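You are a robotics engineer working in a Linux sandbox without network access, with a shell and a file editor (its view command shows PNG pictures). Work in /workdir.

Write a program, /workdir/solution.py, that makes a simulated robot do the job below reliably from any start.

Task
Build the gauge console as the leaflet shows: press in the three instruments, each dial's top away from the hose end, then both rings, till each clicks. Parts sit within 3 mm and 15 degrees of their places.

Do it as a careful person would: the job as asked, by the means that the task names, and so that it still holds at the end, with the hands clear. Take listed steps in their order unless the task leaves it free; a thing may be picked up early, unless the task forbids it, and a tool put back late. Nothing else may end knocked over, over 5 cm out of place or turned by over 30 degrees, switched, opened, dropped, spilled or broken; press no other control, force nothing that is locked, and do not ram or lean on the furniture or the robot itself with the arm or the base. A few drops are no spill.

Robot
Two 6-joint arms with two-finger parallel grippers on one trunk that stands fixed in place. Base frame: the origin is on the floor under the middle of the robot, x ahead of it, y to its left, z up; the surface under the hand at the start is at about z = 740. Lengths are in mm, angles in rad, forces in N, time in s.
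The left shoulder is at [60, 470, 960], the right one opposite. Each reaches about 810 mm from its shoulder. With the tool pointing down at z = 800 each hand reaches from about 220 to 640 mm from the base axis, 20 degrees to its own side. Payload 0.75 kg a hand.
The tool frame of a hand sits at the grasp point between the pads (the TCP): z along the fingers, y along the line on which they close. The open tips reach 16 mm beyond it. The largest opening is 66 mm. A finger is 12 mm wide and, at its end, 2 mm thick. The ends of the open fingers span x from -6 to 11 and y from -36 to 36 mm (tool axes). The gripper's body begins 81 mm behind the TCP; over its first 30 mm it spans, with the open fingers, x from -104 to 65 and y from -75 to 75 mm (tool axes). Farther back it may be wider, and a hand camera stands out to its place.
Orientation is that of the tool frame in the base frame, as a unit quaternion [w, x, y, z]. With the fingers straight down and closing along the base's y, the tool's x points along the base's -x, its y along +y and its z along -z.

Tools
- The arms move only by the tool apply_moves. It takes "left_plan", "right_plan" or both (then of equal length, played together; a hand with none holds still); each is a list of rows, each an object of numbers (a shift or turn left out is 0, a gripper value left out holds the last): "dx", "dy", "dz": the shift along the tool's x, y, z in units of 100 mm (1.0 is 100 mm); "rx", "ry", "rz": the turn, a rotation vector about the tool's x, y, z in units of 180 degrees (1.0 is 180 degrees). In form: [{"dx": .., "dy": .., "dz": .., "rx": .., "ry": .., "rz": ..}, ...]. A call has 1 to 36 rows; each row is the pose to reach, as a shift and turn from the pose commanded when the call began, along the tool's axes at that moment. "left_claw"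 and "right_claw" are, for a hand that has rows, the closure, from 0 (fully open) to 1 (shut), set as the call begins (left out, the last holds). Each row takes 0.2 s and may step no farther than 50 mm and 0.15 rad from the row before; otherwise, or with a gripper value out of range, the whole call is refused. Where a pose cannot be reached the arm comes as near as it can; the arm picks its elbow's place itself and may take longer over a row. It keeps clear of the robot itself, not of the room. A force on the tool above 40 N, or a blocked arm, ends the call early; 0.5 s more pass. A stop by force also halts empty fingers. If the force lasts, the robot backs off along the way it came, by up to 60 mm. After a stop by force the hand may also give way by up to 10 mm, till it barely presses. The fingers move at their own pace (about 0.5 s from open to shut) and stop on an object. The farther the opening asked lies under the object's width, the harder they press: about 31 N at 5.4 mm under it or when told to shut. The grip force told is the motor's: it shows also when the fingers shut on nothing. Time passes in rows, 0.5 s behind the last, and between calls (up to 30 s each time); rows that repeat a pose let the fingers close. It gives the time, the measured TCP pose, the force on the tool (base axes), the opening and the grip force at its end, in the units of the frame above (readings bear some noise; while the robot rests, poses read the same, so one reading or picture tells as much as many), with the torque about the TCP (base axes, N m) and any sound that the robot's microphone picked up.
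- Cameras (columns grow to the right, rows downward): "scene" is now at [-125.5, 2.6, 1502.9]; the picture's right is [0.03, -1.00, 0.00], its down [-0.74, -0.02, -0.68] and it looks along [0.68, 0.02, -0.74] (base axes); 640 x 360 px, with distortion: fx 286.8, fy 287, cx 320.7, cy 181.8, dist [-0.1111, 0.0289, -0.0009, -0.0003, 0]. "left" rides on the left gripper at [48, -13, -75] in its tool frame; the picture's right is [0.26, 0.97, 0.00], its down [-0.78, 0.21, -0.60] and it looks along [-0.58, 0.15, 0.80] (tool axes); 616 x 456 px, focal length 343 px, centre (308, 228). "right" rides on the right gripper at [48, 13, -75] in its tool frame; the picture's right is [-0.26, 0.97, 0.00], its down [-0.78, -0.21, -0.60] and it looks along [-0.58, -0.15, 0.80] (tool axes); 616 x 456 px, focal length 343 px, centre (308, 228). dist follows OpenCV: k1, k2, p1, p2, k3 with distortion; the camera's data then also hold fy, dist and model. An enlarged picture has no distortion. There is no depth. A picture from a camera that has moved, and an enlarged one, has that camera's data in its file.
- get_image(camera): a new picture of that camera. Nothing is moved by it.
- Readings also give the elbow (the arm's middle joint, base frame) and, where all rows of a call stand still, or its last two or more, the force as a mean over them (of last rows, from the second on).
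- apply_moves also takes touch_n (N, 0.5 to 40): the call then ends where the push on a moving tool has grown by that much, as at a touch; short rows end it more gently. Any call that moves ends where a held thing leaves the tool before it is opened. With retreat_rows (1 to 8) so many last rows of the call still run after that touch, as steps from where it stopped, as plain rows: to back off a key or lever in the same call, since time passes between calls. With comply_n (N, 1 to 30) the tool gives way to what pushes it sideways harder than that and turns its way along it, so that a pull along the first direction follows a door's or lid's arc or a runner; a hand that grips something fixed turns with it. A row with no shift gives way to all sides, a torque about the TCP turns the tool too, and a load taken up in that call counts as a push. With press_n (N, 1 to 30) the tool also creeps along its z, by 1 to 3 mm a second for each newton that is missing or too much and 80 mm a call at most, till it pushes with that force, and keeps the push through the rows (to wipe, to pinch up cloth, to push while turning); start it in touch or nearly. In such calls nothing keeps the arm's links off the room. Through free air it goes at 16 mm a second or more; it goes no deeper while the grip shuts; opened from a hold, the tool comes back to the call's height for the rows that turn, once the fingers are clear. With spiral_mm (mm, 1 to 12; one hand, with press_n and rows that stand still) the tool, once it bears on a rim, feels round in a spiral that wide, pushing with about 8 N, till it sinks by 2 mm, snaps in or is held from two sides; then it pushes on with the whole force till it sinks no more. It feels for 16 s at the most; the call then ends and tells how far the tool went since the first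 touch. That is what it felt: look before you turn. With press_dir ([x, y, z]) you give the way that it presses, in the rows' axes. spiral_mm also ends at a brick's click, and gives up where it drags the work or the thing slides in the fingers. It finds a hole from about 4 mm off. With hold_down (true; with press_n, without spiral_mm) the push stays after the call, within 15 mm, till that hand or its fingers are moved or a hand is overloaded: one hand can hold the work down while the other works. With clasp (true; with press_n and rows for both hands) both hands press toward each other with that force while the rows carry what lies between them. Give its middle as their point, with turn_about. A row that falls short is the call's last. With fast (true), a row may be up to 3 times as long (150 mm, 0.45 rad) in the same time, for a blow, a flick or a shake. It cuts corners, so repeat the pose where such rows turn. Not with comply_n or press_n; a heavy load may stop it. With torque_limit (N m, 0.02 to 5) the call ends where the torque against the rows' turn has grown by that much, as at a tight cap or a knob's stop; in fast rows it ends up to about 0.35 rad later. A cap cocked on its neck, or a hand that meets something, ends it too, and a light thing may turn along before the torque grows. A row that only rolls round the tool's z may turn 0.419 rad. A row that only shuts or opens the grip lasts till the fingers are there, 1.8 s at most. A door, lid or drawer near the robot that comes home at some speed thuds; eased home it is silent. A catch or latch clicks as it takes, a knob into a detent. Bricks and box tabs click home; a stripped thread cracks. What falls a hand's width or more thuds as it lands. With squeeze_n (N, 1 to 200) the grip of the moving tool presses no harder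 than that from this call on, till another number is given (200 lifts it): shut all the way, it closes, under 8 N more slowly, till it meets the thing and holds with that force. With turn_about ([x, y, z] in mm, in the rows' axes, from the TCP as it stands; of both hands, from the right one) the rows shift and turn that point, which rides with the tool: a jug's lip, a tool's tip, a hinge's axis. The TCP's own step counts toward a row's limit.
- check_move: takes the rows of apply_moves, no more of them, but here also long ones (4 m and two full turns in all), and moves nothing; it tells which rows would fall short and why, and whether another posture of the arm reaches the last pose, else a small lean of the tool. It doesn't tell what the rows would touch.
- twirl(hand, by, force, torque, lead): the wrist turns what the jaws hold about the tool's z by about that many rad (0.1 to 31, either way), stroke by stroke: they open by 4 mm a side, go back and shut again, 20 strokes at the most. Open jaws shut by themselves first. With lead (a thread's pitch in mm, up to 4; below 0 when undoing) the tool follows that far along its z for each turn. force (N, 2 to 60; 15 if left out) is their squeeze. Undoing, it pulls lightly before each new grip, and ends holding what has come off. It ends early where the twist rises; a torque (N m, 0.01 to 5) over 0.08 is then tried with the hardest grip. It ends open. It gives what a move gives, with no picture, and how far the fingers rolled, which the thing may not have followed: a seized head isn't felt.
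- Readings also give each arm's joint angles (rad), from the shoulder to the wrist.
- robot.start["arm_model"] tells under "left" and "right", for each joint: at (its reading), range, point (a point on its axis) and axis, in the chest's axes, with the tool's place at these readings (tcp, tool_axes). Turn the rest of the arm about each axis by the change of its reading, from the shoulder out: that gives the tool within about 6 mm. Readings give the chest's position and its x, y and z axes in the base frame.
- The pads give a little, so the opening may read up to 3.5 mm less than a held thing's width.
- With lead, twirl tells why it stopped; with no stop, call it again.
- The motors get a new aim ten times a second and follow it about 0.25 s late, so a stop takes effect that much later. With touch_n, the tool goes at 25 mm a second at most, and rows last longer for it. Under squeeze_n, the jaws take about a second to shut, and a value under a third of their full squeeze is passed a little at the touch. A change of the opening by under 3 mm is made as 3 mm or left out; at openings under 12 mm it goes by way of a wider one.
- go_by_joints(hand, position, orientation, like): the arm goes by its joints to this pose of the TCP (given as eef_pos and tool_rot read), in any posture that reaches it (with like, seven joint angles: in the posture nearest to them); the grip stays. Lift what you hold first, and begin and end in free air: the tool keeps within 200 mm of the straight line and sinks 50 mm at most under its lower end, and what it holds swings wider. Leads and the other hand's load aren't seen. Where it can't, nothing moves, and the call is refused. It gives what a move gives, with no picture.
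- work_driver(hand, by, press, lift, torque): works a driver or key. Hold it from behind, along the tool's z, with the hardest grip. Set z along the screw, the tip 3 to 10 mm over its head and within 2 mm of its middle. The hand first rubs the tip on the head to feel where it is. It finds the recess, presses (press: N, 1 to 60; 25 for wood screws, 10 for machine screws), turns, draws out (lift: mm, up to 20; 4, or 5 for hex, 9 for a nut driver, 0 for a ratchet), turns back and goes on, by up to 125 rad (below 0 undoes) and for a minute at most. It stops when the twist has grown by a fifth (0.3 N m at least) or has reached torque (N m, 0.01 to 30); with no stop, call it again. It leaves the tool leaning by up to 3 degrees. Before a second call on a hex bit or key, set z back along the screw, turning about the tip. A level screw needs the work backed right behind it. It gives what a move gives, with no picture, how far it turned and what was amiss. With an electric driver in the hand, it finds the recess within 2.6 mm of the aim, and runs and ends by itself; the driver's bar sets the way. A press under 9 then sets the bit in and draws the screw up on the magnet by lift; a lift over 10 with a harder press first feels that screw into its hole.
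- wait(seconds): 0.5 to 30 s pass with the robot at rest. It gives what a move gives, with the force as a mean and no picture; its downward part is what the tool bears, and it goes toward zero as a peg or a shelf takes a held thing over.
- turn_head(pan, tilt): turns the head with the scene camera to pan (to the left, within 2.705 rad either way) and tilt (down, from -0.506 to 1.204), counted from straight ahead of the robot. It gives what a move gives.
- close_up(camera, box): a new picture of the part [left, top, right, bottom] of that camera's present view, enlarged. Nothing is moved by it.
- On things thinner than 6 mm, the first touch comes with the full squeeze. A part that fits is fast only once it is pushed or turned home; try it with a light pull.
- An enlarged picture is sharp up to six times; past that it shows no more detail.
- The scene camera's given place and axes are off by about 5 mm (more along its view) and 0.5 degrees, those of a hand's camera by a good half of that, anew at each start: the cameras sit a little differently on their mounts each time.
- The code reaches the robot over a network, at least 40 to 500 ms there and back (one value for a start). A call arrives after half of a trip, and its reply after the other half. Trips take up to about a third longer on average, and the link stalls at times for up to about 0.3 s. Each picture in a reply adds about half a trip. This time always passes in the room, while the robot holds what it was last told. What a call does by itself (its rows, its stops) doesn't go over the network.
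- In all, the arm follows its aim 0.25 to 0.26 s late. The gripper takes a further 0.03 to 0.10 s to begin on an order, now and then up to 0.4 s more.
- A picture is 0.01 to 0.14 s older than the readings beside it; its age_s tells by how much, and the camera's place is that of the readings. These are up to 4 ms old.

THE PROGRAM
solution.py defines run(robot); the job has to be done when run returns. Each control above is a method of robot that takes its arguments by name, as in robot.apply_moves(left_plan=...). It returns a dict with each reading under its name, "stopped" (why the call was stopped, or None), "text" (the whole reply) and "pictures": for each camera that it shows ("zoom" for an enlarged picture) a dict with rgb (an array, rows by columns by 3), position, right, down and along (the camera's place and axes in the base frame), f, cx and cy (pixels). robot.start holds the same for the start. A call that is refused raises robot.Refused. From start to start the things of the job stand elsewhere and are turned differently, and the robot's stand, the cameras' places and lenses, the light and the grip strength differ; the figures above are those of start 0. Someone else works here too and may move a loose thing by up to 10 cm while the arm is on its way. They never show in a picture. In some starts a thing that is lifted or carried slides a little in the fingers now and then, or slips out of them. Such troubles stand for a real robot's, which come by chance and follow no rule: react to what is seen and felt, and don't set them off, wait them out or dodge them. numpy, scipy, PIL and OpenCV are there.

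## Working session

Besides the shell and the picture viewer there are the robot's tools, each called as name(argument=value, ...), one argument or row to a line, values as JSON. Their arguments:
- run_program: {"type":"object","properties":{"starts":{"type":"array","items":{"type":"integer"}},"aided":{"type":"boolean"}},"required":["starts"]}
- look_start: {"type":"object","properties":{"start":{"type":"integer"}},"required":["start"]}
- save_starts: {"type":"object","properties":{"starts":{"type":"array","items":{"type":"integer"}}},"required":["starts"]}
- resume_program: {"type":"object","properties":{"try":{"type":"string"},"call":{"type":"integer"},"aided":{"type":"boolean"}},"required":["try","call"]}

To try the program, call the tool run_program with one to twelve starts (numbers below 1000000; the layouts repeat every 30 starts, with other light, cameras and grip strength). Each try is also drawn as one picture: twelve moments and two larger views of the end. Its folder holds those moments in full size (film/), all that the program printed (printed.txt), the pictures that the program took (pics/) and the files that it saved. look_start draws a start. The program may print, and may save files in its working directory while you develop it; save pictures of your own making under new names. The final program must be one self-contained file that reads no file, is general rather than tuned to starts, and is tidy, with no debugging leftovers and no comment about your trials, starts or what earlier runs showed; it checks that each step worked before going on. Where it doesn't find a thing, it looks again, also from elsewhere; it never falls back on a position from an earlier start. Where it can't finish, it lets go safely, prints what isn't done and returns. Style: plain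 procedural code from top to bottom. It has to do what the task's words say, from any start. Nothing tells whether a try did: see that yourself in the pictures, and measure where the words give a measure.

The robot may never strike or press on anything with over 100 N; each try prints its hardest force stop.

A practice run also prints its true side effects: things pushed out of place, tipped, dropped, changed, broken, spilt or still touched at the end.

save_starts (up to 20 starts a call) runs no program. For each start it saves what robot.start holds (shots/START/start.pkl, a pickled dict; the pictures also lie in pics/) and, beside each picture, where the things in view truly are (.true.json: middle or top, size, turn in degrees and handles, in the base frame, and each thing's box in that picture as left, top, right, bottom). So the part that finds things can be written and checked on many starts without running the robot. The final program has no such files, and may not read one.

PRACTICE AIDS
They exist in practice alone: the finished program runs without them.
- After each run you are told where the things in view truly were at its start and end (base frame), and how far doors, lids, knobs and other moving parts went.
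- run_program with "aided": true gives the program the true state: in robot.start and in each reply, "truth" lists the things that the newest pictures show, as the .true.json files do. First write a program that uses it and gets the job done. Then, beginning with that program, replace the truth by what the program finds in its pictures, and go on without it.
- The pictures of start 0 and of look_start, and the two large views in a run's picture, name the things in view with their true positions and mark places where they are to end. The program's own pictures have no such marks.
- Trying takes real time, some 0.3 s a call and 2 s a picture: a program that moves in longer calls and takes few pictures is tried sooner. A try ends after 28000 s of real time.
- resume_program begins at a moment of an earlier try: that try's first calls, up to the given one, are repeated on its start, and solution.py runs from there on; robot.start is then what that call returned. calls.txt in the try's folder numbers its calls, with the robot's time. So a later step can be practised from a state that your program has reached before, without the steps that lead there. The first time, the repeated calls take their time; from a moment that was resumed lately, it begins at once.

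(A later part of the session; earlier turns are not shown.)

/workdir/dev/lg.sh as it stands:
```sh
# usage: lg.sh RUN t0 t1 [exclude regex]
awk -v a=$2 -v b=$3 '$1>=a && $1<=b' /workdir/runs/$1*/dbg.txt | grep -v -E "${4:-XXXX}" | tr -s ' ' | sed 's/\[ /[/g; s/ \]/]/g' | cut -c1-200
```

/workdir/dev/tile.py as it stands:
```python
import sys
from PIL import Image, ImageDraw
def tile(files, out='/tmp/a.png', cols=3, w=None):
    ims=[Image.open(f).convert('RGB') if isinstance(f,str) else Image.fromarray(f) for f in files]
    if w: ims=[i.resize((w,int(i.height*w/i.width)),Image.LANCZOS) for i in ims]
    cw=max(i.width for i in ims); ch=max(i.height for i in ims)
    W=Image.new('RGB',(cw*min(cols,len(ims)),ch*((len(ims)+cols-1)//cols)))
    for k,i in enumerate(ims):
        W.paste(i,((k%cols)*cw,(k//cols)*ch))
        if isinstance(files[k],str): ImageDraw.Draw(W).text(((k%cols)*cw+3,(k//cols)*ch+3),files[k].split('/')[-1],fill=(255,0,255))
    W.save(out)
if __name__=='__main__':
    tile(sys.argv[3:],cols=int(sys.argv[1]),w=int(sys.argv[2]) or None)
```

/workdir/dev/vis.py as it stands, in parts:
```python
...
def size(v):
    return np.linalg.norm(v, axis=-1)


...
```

run_program(
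  starts=[5,6,8,10,12,13],
  aided=true,
)

```text
start 5: the program ran to its end; ended at 407 s after 260 calls; force stops 0; side effects: none; picture: runs/019_start5/film.png
truly, at the start (base frame, mm): pressure gauge capsule middle [530.0, 145.0, 765.0], turned -40.0 degrees; depth gauge capsule middle [510.0, -100.0, 763.0], turned -155.0 degrees; compass capsule middle [565.0, -175.0, 765.0], turned -60.0 degrees; gauge guard ring middle [590.0, 225.0, 756.0], turned 90.0 degrees; compass bezel middle [610.0, -95.0, 756.0], turned 90.0 degrees; console boot middle [560.0, 20.0, 760.0], turned -90.0 degrees; console job board middle [565.0, 20.0, 750.0], turned -90.0 degrees; blue hose middle [502.0, -405.0, 744.0]; blue hose plug middle [607.0, -373.0, 747.0], turned -90.0 degrees
truly, at the end (base frame, mm): pressure gauge capsule middle [524.0, 20.0, 772.0], turned -90.0 degrees; depth gauge capsule middle [582.0, 20.0, 769.0], turned -90.0 degrees; compass capsule middle [634.0, 20.0, 772.0], turned -92.0 degrees; gauge guard ring middle [524.0, 20.0, 785.0], turned 72.0 degrees; compass bezel middle [634.0, 20.0, 784.0], turned 83.0 degrees; blue hose middle [502.0, -405.0, 744.0]; red hose middle [502.0, -523.0, 744.0]; blue hose plug middle [607.0, -373.0, 747.0], turned -90.0 degrees; red hose plug middle [607.0, -491.0, 747.0], turned -90.0 degrees; green hose middle [502.0, -641.0, 744.0]; green hose plug middle [607.0, -609.0, 747.0], turned -90.0 degrees; console boot middle [560.0, 20.0, 760.0], turned -90.0 degrees; console job board middle [565.0, 20.0, 750.0], turned -90.0 degrees
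The console is built.

start 6: the program ran to its end; ended at 398 s after 277 calls; force stops 0; side effects: none; picture: runs/019_start6/film.png
truly, at the start (base frame, mm): pressure gauge capsule middle [530.0, 145.0, 765.0], turned -40.0 degrees; depth gauge capsule middle [510.0, -100.0, 763.0], turned -155.0 degrees; compass capsule middle [565.0, -175.0, 765.0], turned -60.0 degrees; gauge guard ring middle [590.0, 225.0, 756.0], turned 90.0 degrees; compass bezel middle [610.0, -95.0, 756.0], turned 90.0 degrees; console boot middle [560.0, 20.0, 760.0], turned -90.0 degrees; console job board middle [565.0, 20.0, 750.0], turned -90.0 degrees; blue hose middle [502.0, -405.0, 744.0]; blue hose plug middle [607.0, -373.0, 747.0], turned -90.0 degrees
truly, at the end (base frame, mm): pressure gauge capsule middle [523.0, 20.0, 772.0], turned -88.0 degrees; depth gauge capsule middle [581.0, 21.0, 769.0], turned -87.0 degrees; compass capsule middle [633.0, 23.0, 772.0], turned -93.0 degrees; gauge guard ring middle [523.0, 20.0, 785.0], turned 71.0 degrees; compass bezel middle [633.0, 23.0, 784.0], turned 90.0 degrees; blue hose middle [502.0, -405.0, 744.0]; red hose middle [502.0, -523.0, 744.0]; blue hose plug middle [607.0, -373.0, 747.0], turned -90.0 degrees; red hose plug middle [607.0, -555.0, 747.0], turned -90.0 degrees; green hose middle [502.0, -641.0, 744.0]; green hose plug middle [607.0, -609.0, 747.0], turned -90.0 degrees; console boot middle [558.0, 21.0, 760.0], turned -88.0 degrees; console job board middle [565.0, 20.0, 750.0], turned -90.0 degrees
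The console is built.

start 8: the program ran to its end; ended at 487 s after 323 calls; force stops 0; side effects: none; picture: runs/019_start8/film.png
truly, at the start (base frame, mm): pressure gauge capsule middle [530.0, 145.0, 765.0], turned -40.0 degrees; depth gauge capsule middle [510.0, -100.0, 763.0], turned -155.0 degrees; compass capsule middle [565.0, -175.0, 765.0], turned -60.0 degrees; gauge guard ring middle [590.0, 225.0, 756.0], turned 90.0 degrees; compass bezel middle [610.0, -95.0, 756.0], turned 90.0 degrees; yellow hose middle [502.0, -759.0, 744.0]; green hose middle [502.0, -641.0, 744.0]; console boot middle [560.0, 20.0, 760.0], turned -90.0 degrees; console job board middle [565.0, 20.0, 750.0], turned -90.0 degrees; black hose middle [502.0, -877.0, 744.0]; red hose middle [502.0, -523.0, 744.0]; yellow hose plug middle [607.0, -727.0, 747.0], turned -90.0 degrees; green hose plug middle [607.0, -673.0, 747.0], turned -90.0 degrees; yellow hose plug middle [607.0, -791.0, 747.0], turned -90.0 degrees; green hose plug middle [607.0, -609.0, 747.0], turned -90.0 degrees; black hose plug middle [607.0, -845.0, 747.0], turned -90.0 degrees
truly, at the end (base frame, mm): pressure gauge capsule middle [525.0, 21.0, 772.0], turned -90.0 degrees; depth gauge capsule middle [583.0, 20.0, 769.0], turned -92.0 degrees; compass capsule middle [635.0, 19.0, 772.0], turned -92.0 degrees; gauge guard ring middle [525.0, 21.0, 785.0], turned 70.0 degrees; compass bezel middle [635.0, 19.0, 784.0], turned 75.0 degrees; blue hose middle [502.0, -405.0, 744.0]; red hose middle [502.0, -523.0, 744.0]; blue hose plug middle [607.0, -373.0, 747.0], turned -90.0 degrees; red hose plug middle [607.0, -555.0, 747.0], turned -90.0 degrees; green hose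 middle [502.0, -641.0, 744.0]; green hose plug middle [607.0, -609.0, 747.0], turned -90.0 degrees; console boot middle [560.0, 20.0, 760.0], turned -91.0 degrees; console job board middle [565.0, 20.0, 750.0], turned -90.0 degrees; green hose plug middle [607.0, -673.0, 747.0], turned -90.0 degrees
The console is built.

start 10: the program ran to its end; ended at 433 s after 296 calls; force stops 0; side effects: none; picture: runs/019_start10/film.png
truly, at the start (base frame, mm): pressure gauge capsule middle [530.0, 145.0, 765.0], turned -40.0 degrees; depth gauge capsule middle [510.0, -100.0, 763.0], turned -155.0 degrees; compass capsule middle [565.0, -175.0, 765.0], turned -60.0 degrees; gauge guard ring middle [590.0, 225.0, 756.0], turned 90.0 degrees; compass bezel middle [610.0, -95.0, 756.0], turned 90.0 degrees; blue hose middle [502.0, -405.0, 744.0]; console boot middle [560.0, 20.0, 760.0], turned -90.0 degrees; console job board middle [565.0, 20.0, 750.0], turned -90.0 degrees; blue hose plug middle [608.0, -373.0, 747.0], turned -90.0 degrees; blue hose plug middle [608.0, -437.0, 747.0], turned -90.0 degrees; red hose middle [502.0, -523.0, 744.0]
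truly, at the end (base frame, mm): pressure gauge capsule middle [523.0, 21.0, 772.0], turned -89.0 degrees; depth gauge capsule middle [581.0, 22.0, 769.0], turned -89.0 degrees; compass capsule middle [633.0, 23.0, 772.0], turned -93.0 degrees; gauge guard ring middle [523.0, 21.0, 785.0], turned 71.0 degrees; compass bezel middle [633.0, 23.0, 784.0], turned 84.0 degrees; blue hose middle [502.0, -405.0, 744.0]; red hose middle [502.0, -523.0, 744.0]; blue hose plug middle [608.0, -373.0, 747.0], turned -90.0 degrees; blue hose plug middle [608.0, -437.0, 747.0], turned -90.0 degrees; red hose plug middle [608.0, -491.0, 747.0], turned -90.0 degrees; red hose plug middle [608.0, -555.0, 747.0], turned -90.0 degrees; green hose middle [503.0, -641.0, 744.0]; green hose plug middle [608.0, -609.0, 747.0], turned -90.0 degrees; console boot middle [559.0, 21.0, 760.0], turned -89.0 degrees; console job board middle [565.0, 20.0, 750.0], turned -90.0 degrees; green hose plug middle [608.0, -673.0, 747.0], turned -90.0 degrees
The console is built.

start 12: the program ran to its end; ended at 482 s after 279 calls; force stops 0; side effects: none; picture: runs/019_start12/film.png
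truly, at the start (base frame, mm): pressure gauge capsule middle [530.0, 145.0, 765.0], turned -40.0 degrees; depth gauge capsule middle [510.0, -100.0, 763.0], turned -155.0 degrees; compass capsule middle [565.0, -175.0, 765.0], turned -60.0 degrees; gauge guard ring middle [590.0, 225.0, 756.0], turned 90.0 degrees; compass bezel middle [610.0, -95.0, 756.0], turned 90.0 degrees; yellow hose middle [502.0, -759.0, 744.0]; green hose middle [502.0, -641.0, 744.0]; black hose middle [502.0, -877.0, 744.0]; red hose middle [502.0, -523.0, 744.0]; console boot middle [560.0, 20.0, 760.0], turned -90.0 degrees; console job board middle [565.0, 20.0, 750.0], turned -90.0 degrees; yellow hose plug middle [607.0, -727.0, 747.0], turned -90.0 degrees; green hose plug middle [607.0, -673.0, 747.0], turned -90.0 degrees; yellow hose plug middle [607.0, -791.0, 747.0], turned -90.0 degrees; green hose plug middle [607.0, -609.0, 747.0], turned -90.0 degrees; black hose plug middle [607.0, -845.0, 747.0], turned -90.0 degrees
truly, at the end (base frame, mm): pressure gauge capsule middle [523.0, 21.0, 772.0], turned -89.0 degrees; depth gauge capsule middle [581.0, 22.0, 769.0], turned -89.0 degrees; compass capsule middle [633.0, 23.0, 772.0], turned -91.0 degrees; gauge guard ring middle [523.0, 21.0, 785.0], turned 71.0 degrees; compass bezel middle [633.0, 23.0, 784.0], turned 91.0 degrees; blue hose middle [502.0, -405.0, 744.0]; red hose middle [502.0, -523.0, 744.0]; blue hose plug middle [607.0, -373.0, 747.0], turned -90.0 degrees; blue hose plug middle [607.0, -437.0, 747.0], turned -90.0 degrees; red hose plug middle [607.0, -555.0, 747.0], turned -90.0 degrees; green hose middle [502.0, -641.0, 744.0]; green hose plug middle [607.0, -609.0, 747.0], turned -90.0 degrees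; console boot middle [559.0, 21.0, 760.0], turned -89.0 degrees; console job board middle [565.0, 20.0, 750.0], turned -90.0 degrees; green hose plug middle [607.0, -673.0, 747.0], turned -90.0 degrees
The console is built.

start 13: the program ran to its end; ended at 355 s after 194 calls; force stops 0; side effects: none; picture: runs/019_start13/film.png
truly, at the start (base frame, mm): pressure gauge capsule middle [530.0, 145.0, 765.0], turned -40.0 degrees; depth gauge capsule middle [510.0, -100.0, 763.0], turned -155.0 degrees; compass capsule middle [565.0, -175.0, 765.0], turned -60.0 degrees; gauge guard ring middle [590.0, 225.0, 756.0], turned 90.0 degrees; compass bezel middle [610.0, -95.0, 756.0], turned 90.0 degrees; yellow hose middle [502.0, -759.0, 744.0]; green hose middle [502.0, -641.0, 744.0]; black hose middle [502.0, -877.0, 744.0]; red hose middle [502.0, -523.0, 744.0]; yellow hose plug middle [607.0, -727.0, 747.0], turned -90.0 degrees; green hose plug middle [607.0, -673.0, 747.0], turned -90.0 degrees; yellow hose plug middle [607.0, -791.0, 747.0], turned -90.0 degrees; green hose plug middle [607.0, -609.0, 747.0], turned -90.0 degrees; console boot middle [560.0, 20.0, 760.0], turned -90.0 degrees; black hose plug middle [607.0, -845.0, 747.0], turned -90.0 degrees; console job board middle [565.0, 20.0, 750.0], turned -90.0 degrees
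truly, at the end (base frame, mm): pressure gauge capsule middle [523.0, 20.0, 772.0], turned -89.0 degrees; depth gauge capsule middle [581.0, 21.0, 769.0], turned -89.0 degrees; compass capsule middle [633.0, 22.0, 773.0], turned -91.0 degrees; gauge guard ring middle [590.0, 225.0, 756.0], turned 90.0 degrees; compass bezel middle [610.0, -95.0, 756.0], turned 90.0 degrees; blue hose middle [502.0, -405.0, 744.0]; red hose middle [502.0, -523.0, 744.0]; blue hose plug middle [607.0, -373.0, 747.0], turned -90.0 degrees; blue hose plug middle [607.0, -437.0, 747.0], turned -90.0 degrees; red hose plug middle [607.0, -491.0, 747.0], turned -90.0 degrees; red hose plug middle [607.0, -555.0, 747.0], turned -90.0 degrees; green hose middle [502.0, -641.0, 744.0]; green hose plug middle [607.0, -609.0, 747.0], turned -90.0 degrees; console boot middle [558.0, 21.0, 760.0], turned -89.0 degrees; console job board middle [565.0, 20.0, 750.0], turned -90.0 degrees; green hose plug middle [607.0, -673.0, 747.0], turned -90.0 degrees
Not done: compass, guard ring, compass bezel
```

```bash
cd /workdir/dev; python3 sm.py 019; sh lg.sh 019_start13 160 270 "watch -|boot by| mv |spots" | head -70
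```

```text
5  | Pl@55 h? | Pl@64 h..gaai1(S 21.5 r0.09) | Dr@116 h..gaai0(S 20.5 r0.07) | Crs@173 h..g | Cl@203 h..gai0(S 22.8 r0.05) | Gl@262 h..gaai0(S 19.7 r0.23) | Brs@319 h..g | Bl@347 h..gaai1(S 19.3 r0.09) | t=406.6 cpu 35.31
6  | Pl@51 h..g | Pl@72 h..gaai1(S 26.7 r0.11) | Dr@121 h..gaai1(S 20.7 r0.05) | Crs@174 h..g | Cl@201 h..gaai-2(S 20.3 r0.06) | Gl@263 h..gaai1(S 21.9 r0.23) | Brs@315 h..g | Bl@341 h..gaai2(S 18.9 r0.09) | t=397.9 cpu 34.36
8  | Pl@53 h....gaaai3(S 21.9 r0.15) | Dr@112 h? | Drs@121 h..g | Dl@151 h..gaai1(S 17.5 r0.08) | Crs@204 h..g | Cl@232 h..gaai? | Cl@294 h..gaai1(S 20.3 r0.05) | Gl@347 h..gaai2(S 23.2 r0.19) | Brs@401 h..g | Bl@430 h..gaai0(S 18.9 r0.09) | t=487.1 cpu 44.62
10  | Pl@52 h..g | Pl@74 h..g<  stopped in row 1 (left hand): the held thing left the tool; the comm> | Pl@92 h? | Pl@100 h..gaai1(S 21.9 r0.08) | Dr@153 h..gaai1(S 21.5 r0.06) | Crs@207 h..g | Cl@235 h..gaai2(S 21.7 r0.04) | Gl@298 h..gaai1(S 21.5 r0.21) | Brs@350 h..g | Bl@379 h..gaai2(S 19.4 r0.08) | t=433.2 cpu 36.89
12  | Pl@60 h..gaai3(S 20.5 r0.12) | Drs@118 h..g | Dl@152 h..gaai1(S 20.4 r0.09) | Crs@216 h..g | Cl@248 h...gaai1(S 20.1 r0.06) | Gl@315 h..gaaai-0(S 21.8 r0.22) | Brs@385 h..g | Bl@415 h..gaai2(S 20.0 r0.10) | t=481.7 cpu 39.15
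13  | Pl@62 h..gaai2(S 23.2 r0.14) | Dr@126 h..gaai1(S 21.0 r0.06) | Crs@191 h..g<  stopped in row 2 (right hand): the held thing left the tool; the com> | Cl@223 h...gaai2 | t=308.9 cpu 66.58
 161.0 slide 0 -2.0 h 8.6 F -5.2 3.7
 163.2 slide 2 -1.7 h 7.1 F 2.9 0.6
 164.7 slide 4 0.5 h 4.5 F 5.1 -2.6
 167.1 sink 1 1.1 h 2.0 F 5.9 0.2
 169.2 sink 0.50 0.9 h -0.6 F -3.4 4.9
 170.8 sink 0 0.5 h -1.2 F -6.5 6.4
 172.2 sink 0 0.4 h -1.5 F -10.4 8.9
 172.2 in [-0.23 1.13 1.31 -0.17 1.08 0.52] model [1.25 -3.18 -1.53] T[582 19 770] -91 1
 174.6 bear 12 [-2.4, -2.6, 14.2] 44.20 room 0.086 None
 176.3 bear 17 [0.9, -0.3, 14.6] 44.20 room 0.077 None
 178.1 ! apply_moves None [] {'heard': 'snap'}
 178.1 bear 21 [0.7, 0.7, 21.0] 44.20 room 0.060 snap
 180.1 bear 13 [-2.7, -1.7, 14.2] 44.20 room 0.082 None
 182.2 bear 5 [0.6, 2.3, 6.7] 44.20 room 0.105 None
 186.4 seated ['snap', 'snap'] [-0.5 0.97 0.56 0.11 0.14 -0.24] T[582 19 769] -91 0
 191.4 PLAN compass right stage ease 17.4 lean 10 [552.72 -179.11 751.] [476.82 -100.08 751.] 30 -6
 198.9 hover [-0.47 0.58 0.38 -0.14 -0.03 -0.08] T[565 -175 765] -60 0
 201.9 part [552.52 -178.66 751.86] yaw 30 tilt 0.3 off [-2.26 -2.21 16.73] T[565 -175 765] -60 0
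 204.8 part [552.74 -179.15 752.08] yaw 30 tilt 0.5 off [0.82 0.2 -0.47] T[565 -175 765] -60 0
 207.2 width 38.40 33.00
 208.8 grip by right [0.23 0.53 -0.71 -0.34 -0.19 -0.] from planned [-1.11 -0.35 0.16 -0.28 0.23 0.09]
 214.5 grip by right [-0.62 0.07 -13.46 -0.35 0.83 -0.] from planned [-1.81 -0.44 -13.29 -0.71 1.02 0.09]
 216.1 ! apply_moves stopped in row 2 (right hand): the held thing left the tool; the commanded pose is now the measured one [] {'stopped in row 2 (right hand)': 'the held thing left the tool; the com
 223.5 PLAN compass left home ease 5.7 lean 52 [475.04 -87.61 751.] [621.82 15.79 757.3] -5 -0
 231.5 hover [-1.4 -1.51 0.5 -0.32 0.23 -1.51] T[487 -84 765] -95 0
 235.5 part [473.56 -87.45 751.53] yaw -6 tilt 0.2 off [-13.69 6.7 10.08] T[487 -84 765] -95 0
 238.5 part [474.33 -87.1 751.98] yaw -6 tilt 0.1 off [-2.72 -1.59 1.31] T[487 -84 765] -95 0
 242.8 part [474.27 -87.15 751.71] yaw -6 tilt 0.1 off [-1.38 -0.1 0.12] T[487 -84 765] -95 0
 245.6 width 38.40 33.30
 247.2 grip by left [1.77 -1.35 -0.16 -0.34 -0.2 -0.] from planned [2.43 -1.5 0.6 -0.17 -0.64 0.2]
 258.2 grip by right [-1.74 4.44 0.44 -0.54 0.06 2.51] from planned [0.6 2.86 1.37 -0.56 -0.73 2.74]
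 258.2 at [-2.5 3.68 3.79 -0.63 0.24 2.5] T[633 17 796] -90 6
 260.5 grip by right [0.96 2.19 -0.61 0.38 -0.2 0.23] from planned [1.35 5.15 0.82 -0.15 -0.92 2.94]
 260.5 at [-1.05 0.69 -3.04 0.15 0.05 -0.] T[634 14 789] -93 5
 263.1 slide 0 -2.7 h 9.4 F -5.9 4.3
 265.5 slide 2 -1.6 h 9.7 F 6.4 1.0
 267.2 slide 4 -0.1 h 9.6 F 6.2 0.3
 268.8 slide 6 2.2 h 8.8 F 8.5 -0.4
```

```bash
cd /workdir/dev; sh lg.sh 019_start13 270 400 "watch -|boot by| mv " | head -50; echo; sh lg.sh 019_start8 260 300 "watch -|boot by| mv "
```

```text
 270.5 slide 8 3.7 h 8.4 F 8.9 -0.7
 272.1 slide 10 5.6 h 9.1 F 10.5 -0.4
 273.5 slide 12 7.5 h 9.2 F 10.6 -1.0
 276.2 sink 1 6.5 h 6.1 F 0.9 4.9
 278.0 sink 0.50 6.7 h 1.6 F -2.5 6.2
 279.7 sink 0 6.1 h 0.9 F -7.4 8.5
 281.3 sink 0 6.0 h 0.5 F -8.2 9.7
 281.3 in [0.08 4.85 1.73 -3.4 -2.07 1.32] model [-0.62 8.41 0.47] T[633 23 774] -91 4
 283.5 bear 12 [-4.8, 5.0, 13.4] 38.40 room 0.047 None
 285.4 bear 17 [-2.7, 1.5, 17.4] 38.40 room 0.034 None
 287.0 bear 21 [1.0, -1.2, 20.9] 38.40 room 0.023 None
 288.6 bear 25 [3.5, -1.9, 22.9] 38.40 room 0.013 None
 290.3 bear 28 [1.4, -0.1, 28.8] 38.40 room 0.000 None
 291.7 bear 31 [0.9, 0.9, 29.6] 38.40 room -0.005 None
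 293.1 bear 33 [0.9, -0.1, 30.7] 38.40 room -0.009 None
 294.6 bear 34 [0.8, 1.0, 30.5] 38.40 room -0.009 None
 297.2 bear 13 [-1.4, 0.2, 14.3] 38.40 room 0.048 None
 299.2 bear 5 [-1.1, 1.3, 6.3] 38.40 room 0.073 None
 303.5 seated ['snap', 'snap'] [-1.47 4.51 0.19 -0.52 0.19 1.19] T[633 22 773] -91 0
 308.9 spots scene [('compass', [625, 17], 0.73), ('guard rin', [574, 220], 0.94), ('compass b', [594, -98], 0.93)]
 308.9 spots scene [('compass', [625, 17], 0.76), ('guard rin', [574, 220], 0.94), ('compass b', [594, -98], 0.93)]
 308.9 spots scene [('compass', [628, 17], 0.75), ('guard rin', [574, 220], 0.94), ('compass b', [594, -98], 0.92)]
 308.9 spots scene [('compass', [625, 19], 0.74), ('guard rin', [574, 220], 0.94), ('compass b', [594, -98], 0.93)]
 308.9 spots scene [('compass', [625, 17], 0.75), ('guard rin', [573, 218], 0.94), ('compass b', [594, -98], 0.93)]
 308.9 spots scene [('compass', [625, 17], 0.75), ('guard rin', [574, 220], 0.94), ('compass b', [594, -98], 0.92)]
 308.9 spots scene [('compass', [625, 17], 0.73), ('guard rin', [574, 220], 0.94), ('compass b', [594, -98], 0.92)]
 308.9 spots scene [('compass', [625, 19], 0.73), ('guard rin', [574, 220], 0.94), ('compass b', [594, -98], 0.92)]
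 308.9 spots scene [('compass', [628, 17], 0.74), ('guard rin', [574, 220], 0.94), ('compass b', [594, -98], 0.93)]
 308.9 spots scene [('compass', [625, 17], 0.74), ('guard rin', [574, 220], 0.94), ('compass b', [594, -98], 0.93)]
 308.9 cpu 66.58

 262.1 slide 2 -2.6 h 9.8 F 5.0 -0.7
 263.5 slide 4 0.2 h 8.6 F 5.6 -2.1
 264.7 slide 6 1.5 h 8.4 F 8.6 -3.3
 265.9 slide 8 2.6 h 8.7 F 10.2 -3.3
 267.5 slide 10 4.6 h 10.2 F 8.6 -2.7
 269.3 slide 12 6.9 h 12.3 F 7.4 -2.4
 271.6 sink 1 7.0 h 10.1 F -0.1 3.3
 273.2 sink 0.50 6.5 h 7.2 F -1.7 4.1
 274.8 sink 0 6.4 h 4.4 F 1.0 1.7
 276.4 sink 0 5.8 h 2.1 F 3.8 4.1
 276.4 in None model [-3.37 5.67 2.13] T[632 24 776] -92 14
 283.1 grip by left [-1.44 -3.87 3.88 -3. 0.69 0.02] from planned [-5.47 -0.09 0.22 -3.49 1.46 2.16]
 294.6 spots scene [('compass', [643, 77], 0.6), ('guard rin', [577, 218], 0.93), ('compass b', [596, -99], 0.92)]
 294.6 PLAN compass left home ease 10.9 lean 46 [645.2 77.26 751.] [624.37 15.12 757.3] -2 -0
 299.4 hover [2.38 1.86 0.22 0.35 0. -0.96] T[657 83 765] -92 0
```

```bash
cd /workdir/dev; sh lg.sh 019_start6 51 72 "watch -|boot by| mv |spots"; sh lg.sh 019_start10 52 101 "watch -|boot by| mv |spots"; sh lg.sh 019_start8 53 80 "watch -|boot by|spots"
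```

```text
 51.2 PLAN pressure gauge left home ease 16.2 lean 18 [525.37 143.02 751.] [520.36 18.61 757.3] 50 0
 55.4 hover [-0.34 0.9 0.63 -0.01 -0. 0.13] T[530 145 765] -40 0
 58.2 part [525.15 144.19 751.62] yaw 50 tilt 0.5 off [-5.86 -0.51 17.36] T[530 145 765] -40 0
 60.3 part [525.42 144.27 751.76] yaw 50 tilt 0.2 off [-0.72 0.54 -0.13] T[530 145 765] -40 0
 62.1 width 51.00 32.50
 65.7 grip by left [2.02 0.16 -0.01 0.33 -0.18 0.27] from planned [0.52 -0.19 -0.01 0.21 -0.22 0.43]
 52.3 PLAN pressure gauge left home ease 16.0 lean 20 [522.26 142.47 751.] [517.11 17.97 757.3] 50 0
 56.6 hover [-0.1 0.89 -0.32 -0.14 -0.3 0.38] T[530 145 765] -40 0
 59.5 part [522.24 143.17 751.52] yaw 50 tilt 0.1 off [-6.37 1.64 16.75] T[530 145 765] -40 0
 61.8 part [522.22 143.23 751.2] yaw 50 tilt 0.3 off [-0.4 -0.31 0.46] T[530 145 765] -40 0
 63.7 width 50.70 32.70
 67.4 grip by left [2.07 -0.19 0.27 -0.26 -0.75 -0.1] from planned [0.06 0.24 -0.69 -0.29 -0.19 0.21]
 74.8 PLAN pressure gauge left home ease 16.0 lean 20 [521.82 142.89 751.] [517.11 17.97 757.3] 50 0
 79.2 hover [-0.06 -0.02 1.18 -0.19 -0.16 0.17] T[530 146 765] -40 0
 81.8 part [521.73 143.62 751.6] yaw 51 tilt 0.2 off [-5.53 -0.25 18.38] T[530 146 765] -40 0
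 84.2 part [522.09 143.87 751.36] yaw 51 tilt 0.2 off [-0.02 0.83 -0.11] T[530 146 765] -40 0
 86.0 width 50.70 32.60
 88.3 ! apply_moves stopped in row 1 (left hand): the held thing left the tool; the commanded pose is now the measured one [] {'stopped in row 1 (left hand)': 'the held thing left the tool; the comman
 92.4 PLAN pressure gauge left home ease 15.9 lean 20 [521.17 142.29 751.] [517.11 17.97 757.3] 53 0
 96.8 hover None T[582 136 765] -36 0
 100.2 PLAN pressure gauge left home ease 15.6 lean 22 [613.79 127.63 751.] [517.11 17.97 757.3] 51 0
 53.5 PLAN pressure gauge left home ease 16.3 lean 18 [520.22 139.81 751.] [514.37 15.3 757.3] 50 -0
 57.8 mv l err [-1. -0.7 -0.5 -0. -0.1 0.] way [0 1 1 -1 -1 1] dq [3 -1 4 -2 -3 4] F [0.8, -0.8, 1.5]
 57.8 hover [-0.12 0.68 -0.92 -0.01 -0.53 0.43] T[530 145 765] -40 0
 60.4 mv l err [0.9 -0.8 0.4 -0. -0.1 -0.1] way [-1 1 -1 -1 -1 1] dq [0 2 -5 0 1 -1] F [-1.3, 1.1, 1.4]
 60.4 part [519.74 140.75 749.87] yaw 50 tilt 0.3 off [-4.2 -0.11 18.29] T[530 145 765] -40 0
 62.7 mv l err [-1. -0.3 -1.6 0.1 0. -0.1] way [-1 1 -1 0 -1 0] dq [2 1 3 -2 -4 2] F [-2.3, 2.0, 0.5]
 62.7 part [520.36 140.71 750.06] yaw 50 tilt 0.5 off [-2.04 0.19 -1.33] T[530 145 765] -40 0
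 66.1 mv l err [0.5 -0.8 1.4 -0.1 0.2 -0.1] way [-1 1 -1 0 -1 0] dq [-1 1 -8 8 9 -8] F [-3.6, 2.3, 1.3]
 66.1 part [520.15 140.71 750.07] yaw 50 tilt 0.4 off [0.81 -0.5 2.69] T[530 145 765] -40 0
 69.4 mv l err [-1.2 -0.2 -0.2 -0.1 0.2 0.1] way [-1 1 -1 0 -1 0] dq [1 -1 3 2 0 2] F [-2.8, 1.9, 0.7]
 69.4 part [519.88 140.53 750.] yaw 50 tilt 0.4 off [-1.08 0.48 0.08] T[530 145 765] -40 0
 71.2 width 50.80 33.00
 72.6 mv l err [0.7 -1.3 -2.1 -0.4 -0.2 0.1] way [0 -1 -1 1 1 -1] dq [0 4 1 0 -12 4] F [2.8, -2.1, -2.4]
 72.6 grip by left [0.49 0.48 -0.16 -0.27 -0.31 0.17] from planned [0.84 -0.33 -0.33 -0.35 -0.17 -0.05]
 77.8 mv r err [-0.2 1.2 -1.8 -0.2 0. 0.3] way [1 1 -1 1 1 -1] dq [3 6 -6 -2 2 -2] F [-5.0, -3.3, -1.6]
```

```bash
cd /workdir/dev; sh lg.sh 019_start6 61 70; python3 show.py 019_start6 | sed -n 14,24p; cat show.py
```

```text
 62.1 width 51.00 32.50
 63.5 mv l err [-1.4 -0.1 -2.8 0. 0.6 0.1] way [0 -1 -1 1 1 -1] dq [0 6 -3 8 5 -4] F [1.0, 0.0, -3.9]
 65.7 mv l err [-0.4 0.2 -1.9 0. 0.2 0.1] way [0 1 1 0 -1 0] dq [0 4 -1 2 0 1] F [0.5, -0.5, -0.4]
 65.7 grip by left [2.02 0.16 -0.01 0.33 -0.18 0.27] from planned [0.52 -0.19 -0.01 0.21 -0.22 0.43]
 67.5 mv l err [-0.3 0.9 0.1 0.3 0.1 0.1] way [0 1 1 0 -1 0] dq [0 0 -1 -4 6 3] F [-3.2, 2.0, 10.1]
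import sys,glob,pickle,cv2,numpy as np
from tile import tile
d=glob.glob(f'/workdir/runs/{sys.argv[1]}*')[0]; D=pickle.load(open(d+'/log.pkl','rb'))['drawn']
if len(sys.argv)<3:
    print(' | '.join(f"{i} {x['time']:.0f}s {x['label']}" for i,x in enumerate(D))); sys.exit()
idx=eval('np.r_['+sys.argv[2]+']'); cols=int(sys.argv[3]); w=int(sys.argv[4]); ims=[]
for i in idx:
    if i>=len(D): break
    x=D[i]; im=(255*(x['rgb']/255.)**.7).astype(np.uint8)
    for q in x['uv']: cv2.circle(im,(int(np.clip(q[0],-9,2000)*16),int(np.clip(q[1],-9,2000)*16)),20 if w>=500 else 30,(255,0,255),-1,cv2.LINE_AA,4)
    cv2.putText(im,f"{i} {x['time']:.0f}s {x['label']}",(4,22),0,.7,(0,255,0),2); ims.append(im)
tile(ims,cols=cols,w=w)
```

```bash
cd /workdir/dev; python3 - <<'EOF'
import pickle,glob,re,collections,numpy as np
S=collections.defaultdict(list)
for f in sorted(glob.glob('../runs/01[89]*/log.pkl')):
    for i,x in enumerate(pickle.load(open(f,'rb'))['drawn']):
        w=x['label'].split()
        if w[0]=='boot' and len(w)==2: S['boot%d'%len(x['fitted'])].append((float(w[1]),f[8:-8],i))
        elif x['name'] and w[0] not in('boot','fingers'): S[x['name']].append((max(float(w[-3]),float(w[-2])),f[8:-8],i))
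for k,v in S.items():
    v.sort(); print(k,len(v),'p5 %.2f p50 %.2f'%(v[len(v)//20][0],v[len(v)//2][0]),v[:7])
EOF
```

```text
boot0 133 p5 0.74 p50 0.86 [(0.71, '019_start12', 12), (0.72, '018_start8', 12), (0.73, '018_start10', 12), (0.73, '019_start10', 12), (0.73, '019_start6', 2), (0.73, '019_start6', 12), (0.74, '018_start6', 12)]
pressure gauge 192 p5 0.43 p50 0.55 [(0.0, '019_start5', 15), (0.26, '019_start10', 27), (0.27, '018_start8', 71), (0.28, '019_start10', 18), (0.28, '019_start6', 18), (0.41, '019_start12', 23), (0.41, '019_start6', 16)]
depth gauge 172 p5 0.45 p50 0.69 [(0.0, '018_start3', 44), (0.0, '019_start8', 30), (0.4, '019_start13', 33), (0.41, '019_start12', 43), (0.42, '018_start10', 60), (0.43, '018_start9', 41), (0.43, '019_start6', 42)]
boot1 13 p5 0.70 p50 0.77 [(0.7, '018_start9', 40), (0.72, '018_start5', 32), (0.74, '018_start10', 55), (0.75, '019_start13', 32), (0.76, '018_start8', 33), (0.77, '019_start6', 39), (0.77, '019_start8', 46)]
compass 224 p5 0.57 p50 0.71 [(0.24, '019_start8', 70), (0.29, '019_start8', 69), (0.33, '019_start8', 71), (0.37, '019_start6', 62), (0.46, '018_start8', 61), (0.51, '019_start12', 64), (0.53, '018_start8', 57)]
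boot2 14 p5 0.38 p50 0.69 [(0.38, '018_start8', 66), (0.66, '018_start3', 86), (0.67, '018_start8', 54), (0.67, '019_start10', 67), (0.67, '019_start6', 59), (0.67, '019_start8', 66), (0.68, '018_start6', 52)]
guard ring 355 p5 0.45 p50 0.68 [(0.39, '018_start8', 150), (0.4, '018_start8', 138), (0.4, '019_start12', 67), (0.41, '018_start3', 102), (0.41, '018_start8', 109), (0.42, '018_start8', 89), (0.42, '018_start8', 99)]
boot3 54 p5 0.52 p50 0.56 [(0.49, '018_start8', 85), (0.5, '018_start5', 95), (0.52, '018_start8', 167), (0.52, '019_start12', 73), (0.53, '018_start3', 98), (0.53, '018_start5', 155), (0.54, '018_start5', 65)]
compass bezel 122 p5 0.56 p50 0.81 [(0.48, '019_start5', 91), (0.53, '019_start12', 81), (0.54, '019_start12', 99), (0.56, '018_start3', 126), (0.56, '018_start8', 212), (0.56, '019_start10', 104), (0.56, '019_start12', 89)]
boot4 8 p5 0.49 p50 0.56 [(0.49, '018_start8', 209), (0.49, '019_start12', 95), (0.52, '019_start8', 112), (0.55, '019_start5', 87), (0.56, '018_start3', 120), (0.56, '019_start6', 92), (0.6, '019_start10', 100)]
```

```bash
cd /workdir/dev; python3 show.py 019_start6 16,17,18,19 2 600; cp /tmp/a.png /tmp/b.png; python3 show.py 019_start8 68,69,70,71 2 600; python3 -c "
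from PIL import Image
a,b=Image.open('/tmp/b.png'),Image.open('/tmp/a.png')
o=Image.new('RGB',(1200,a.size[1]//2+b.size[1]//2)); o.paste(a.crop((0,a.size[1]//2,1200,a.size[1])),(0,0)); o.paste(b.crop((600,0,1200,b.size[1]//2)),(0,a.size[1]//2)); o.paste(b.crop((0,b.size[1]//2,600,b.size[1])),(600,a.size[1]//2)); o.save('/tmp/a.png')"
```

```text
(no output)
```

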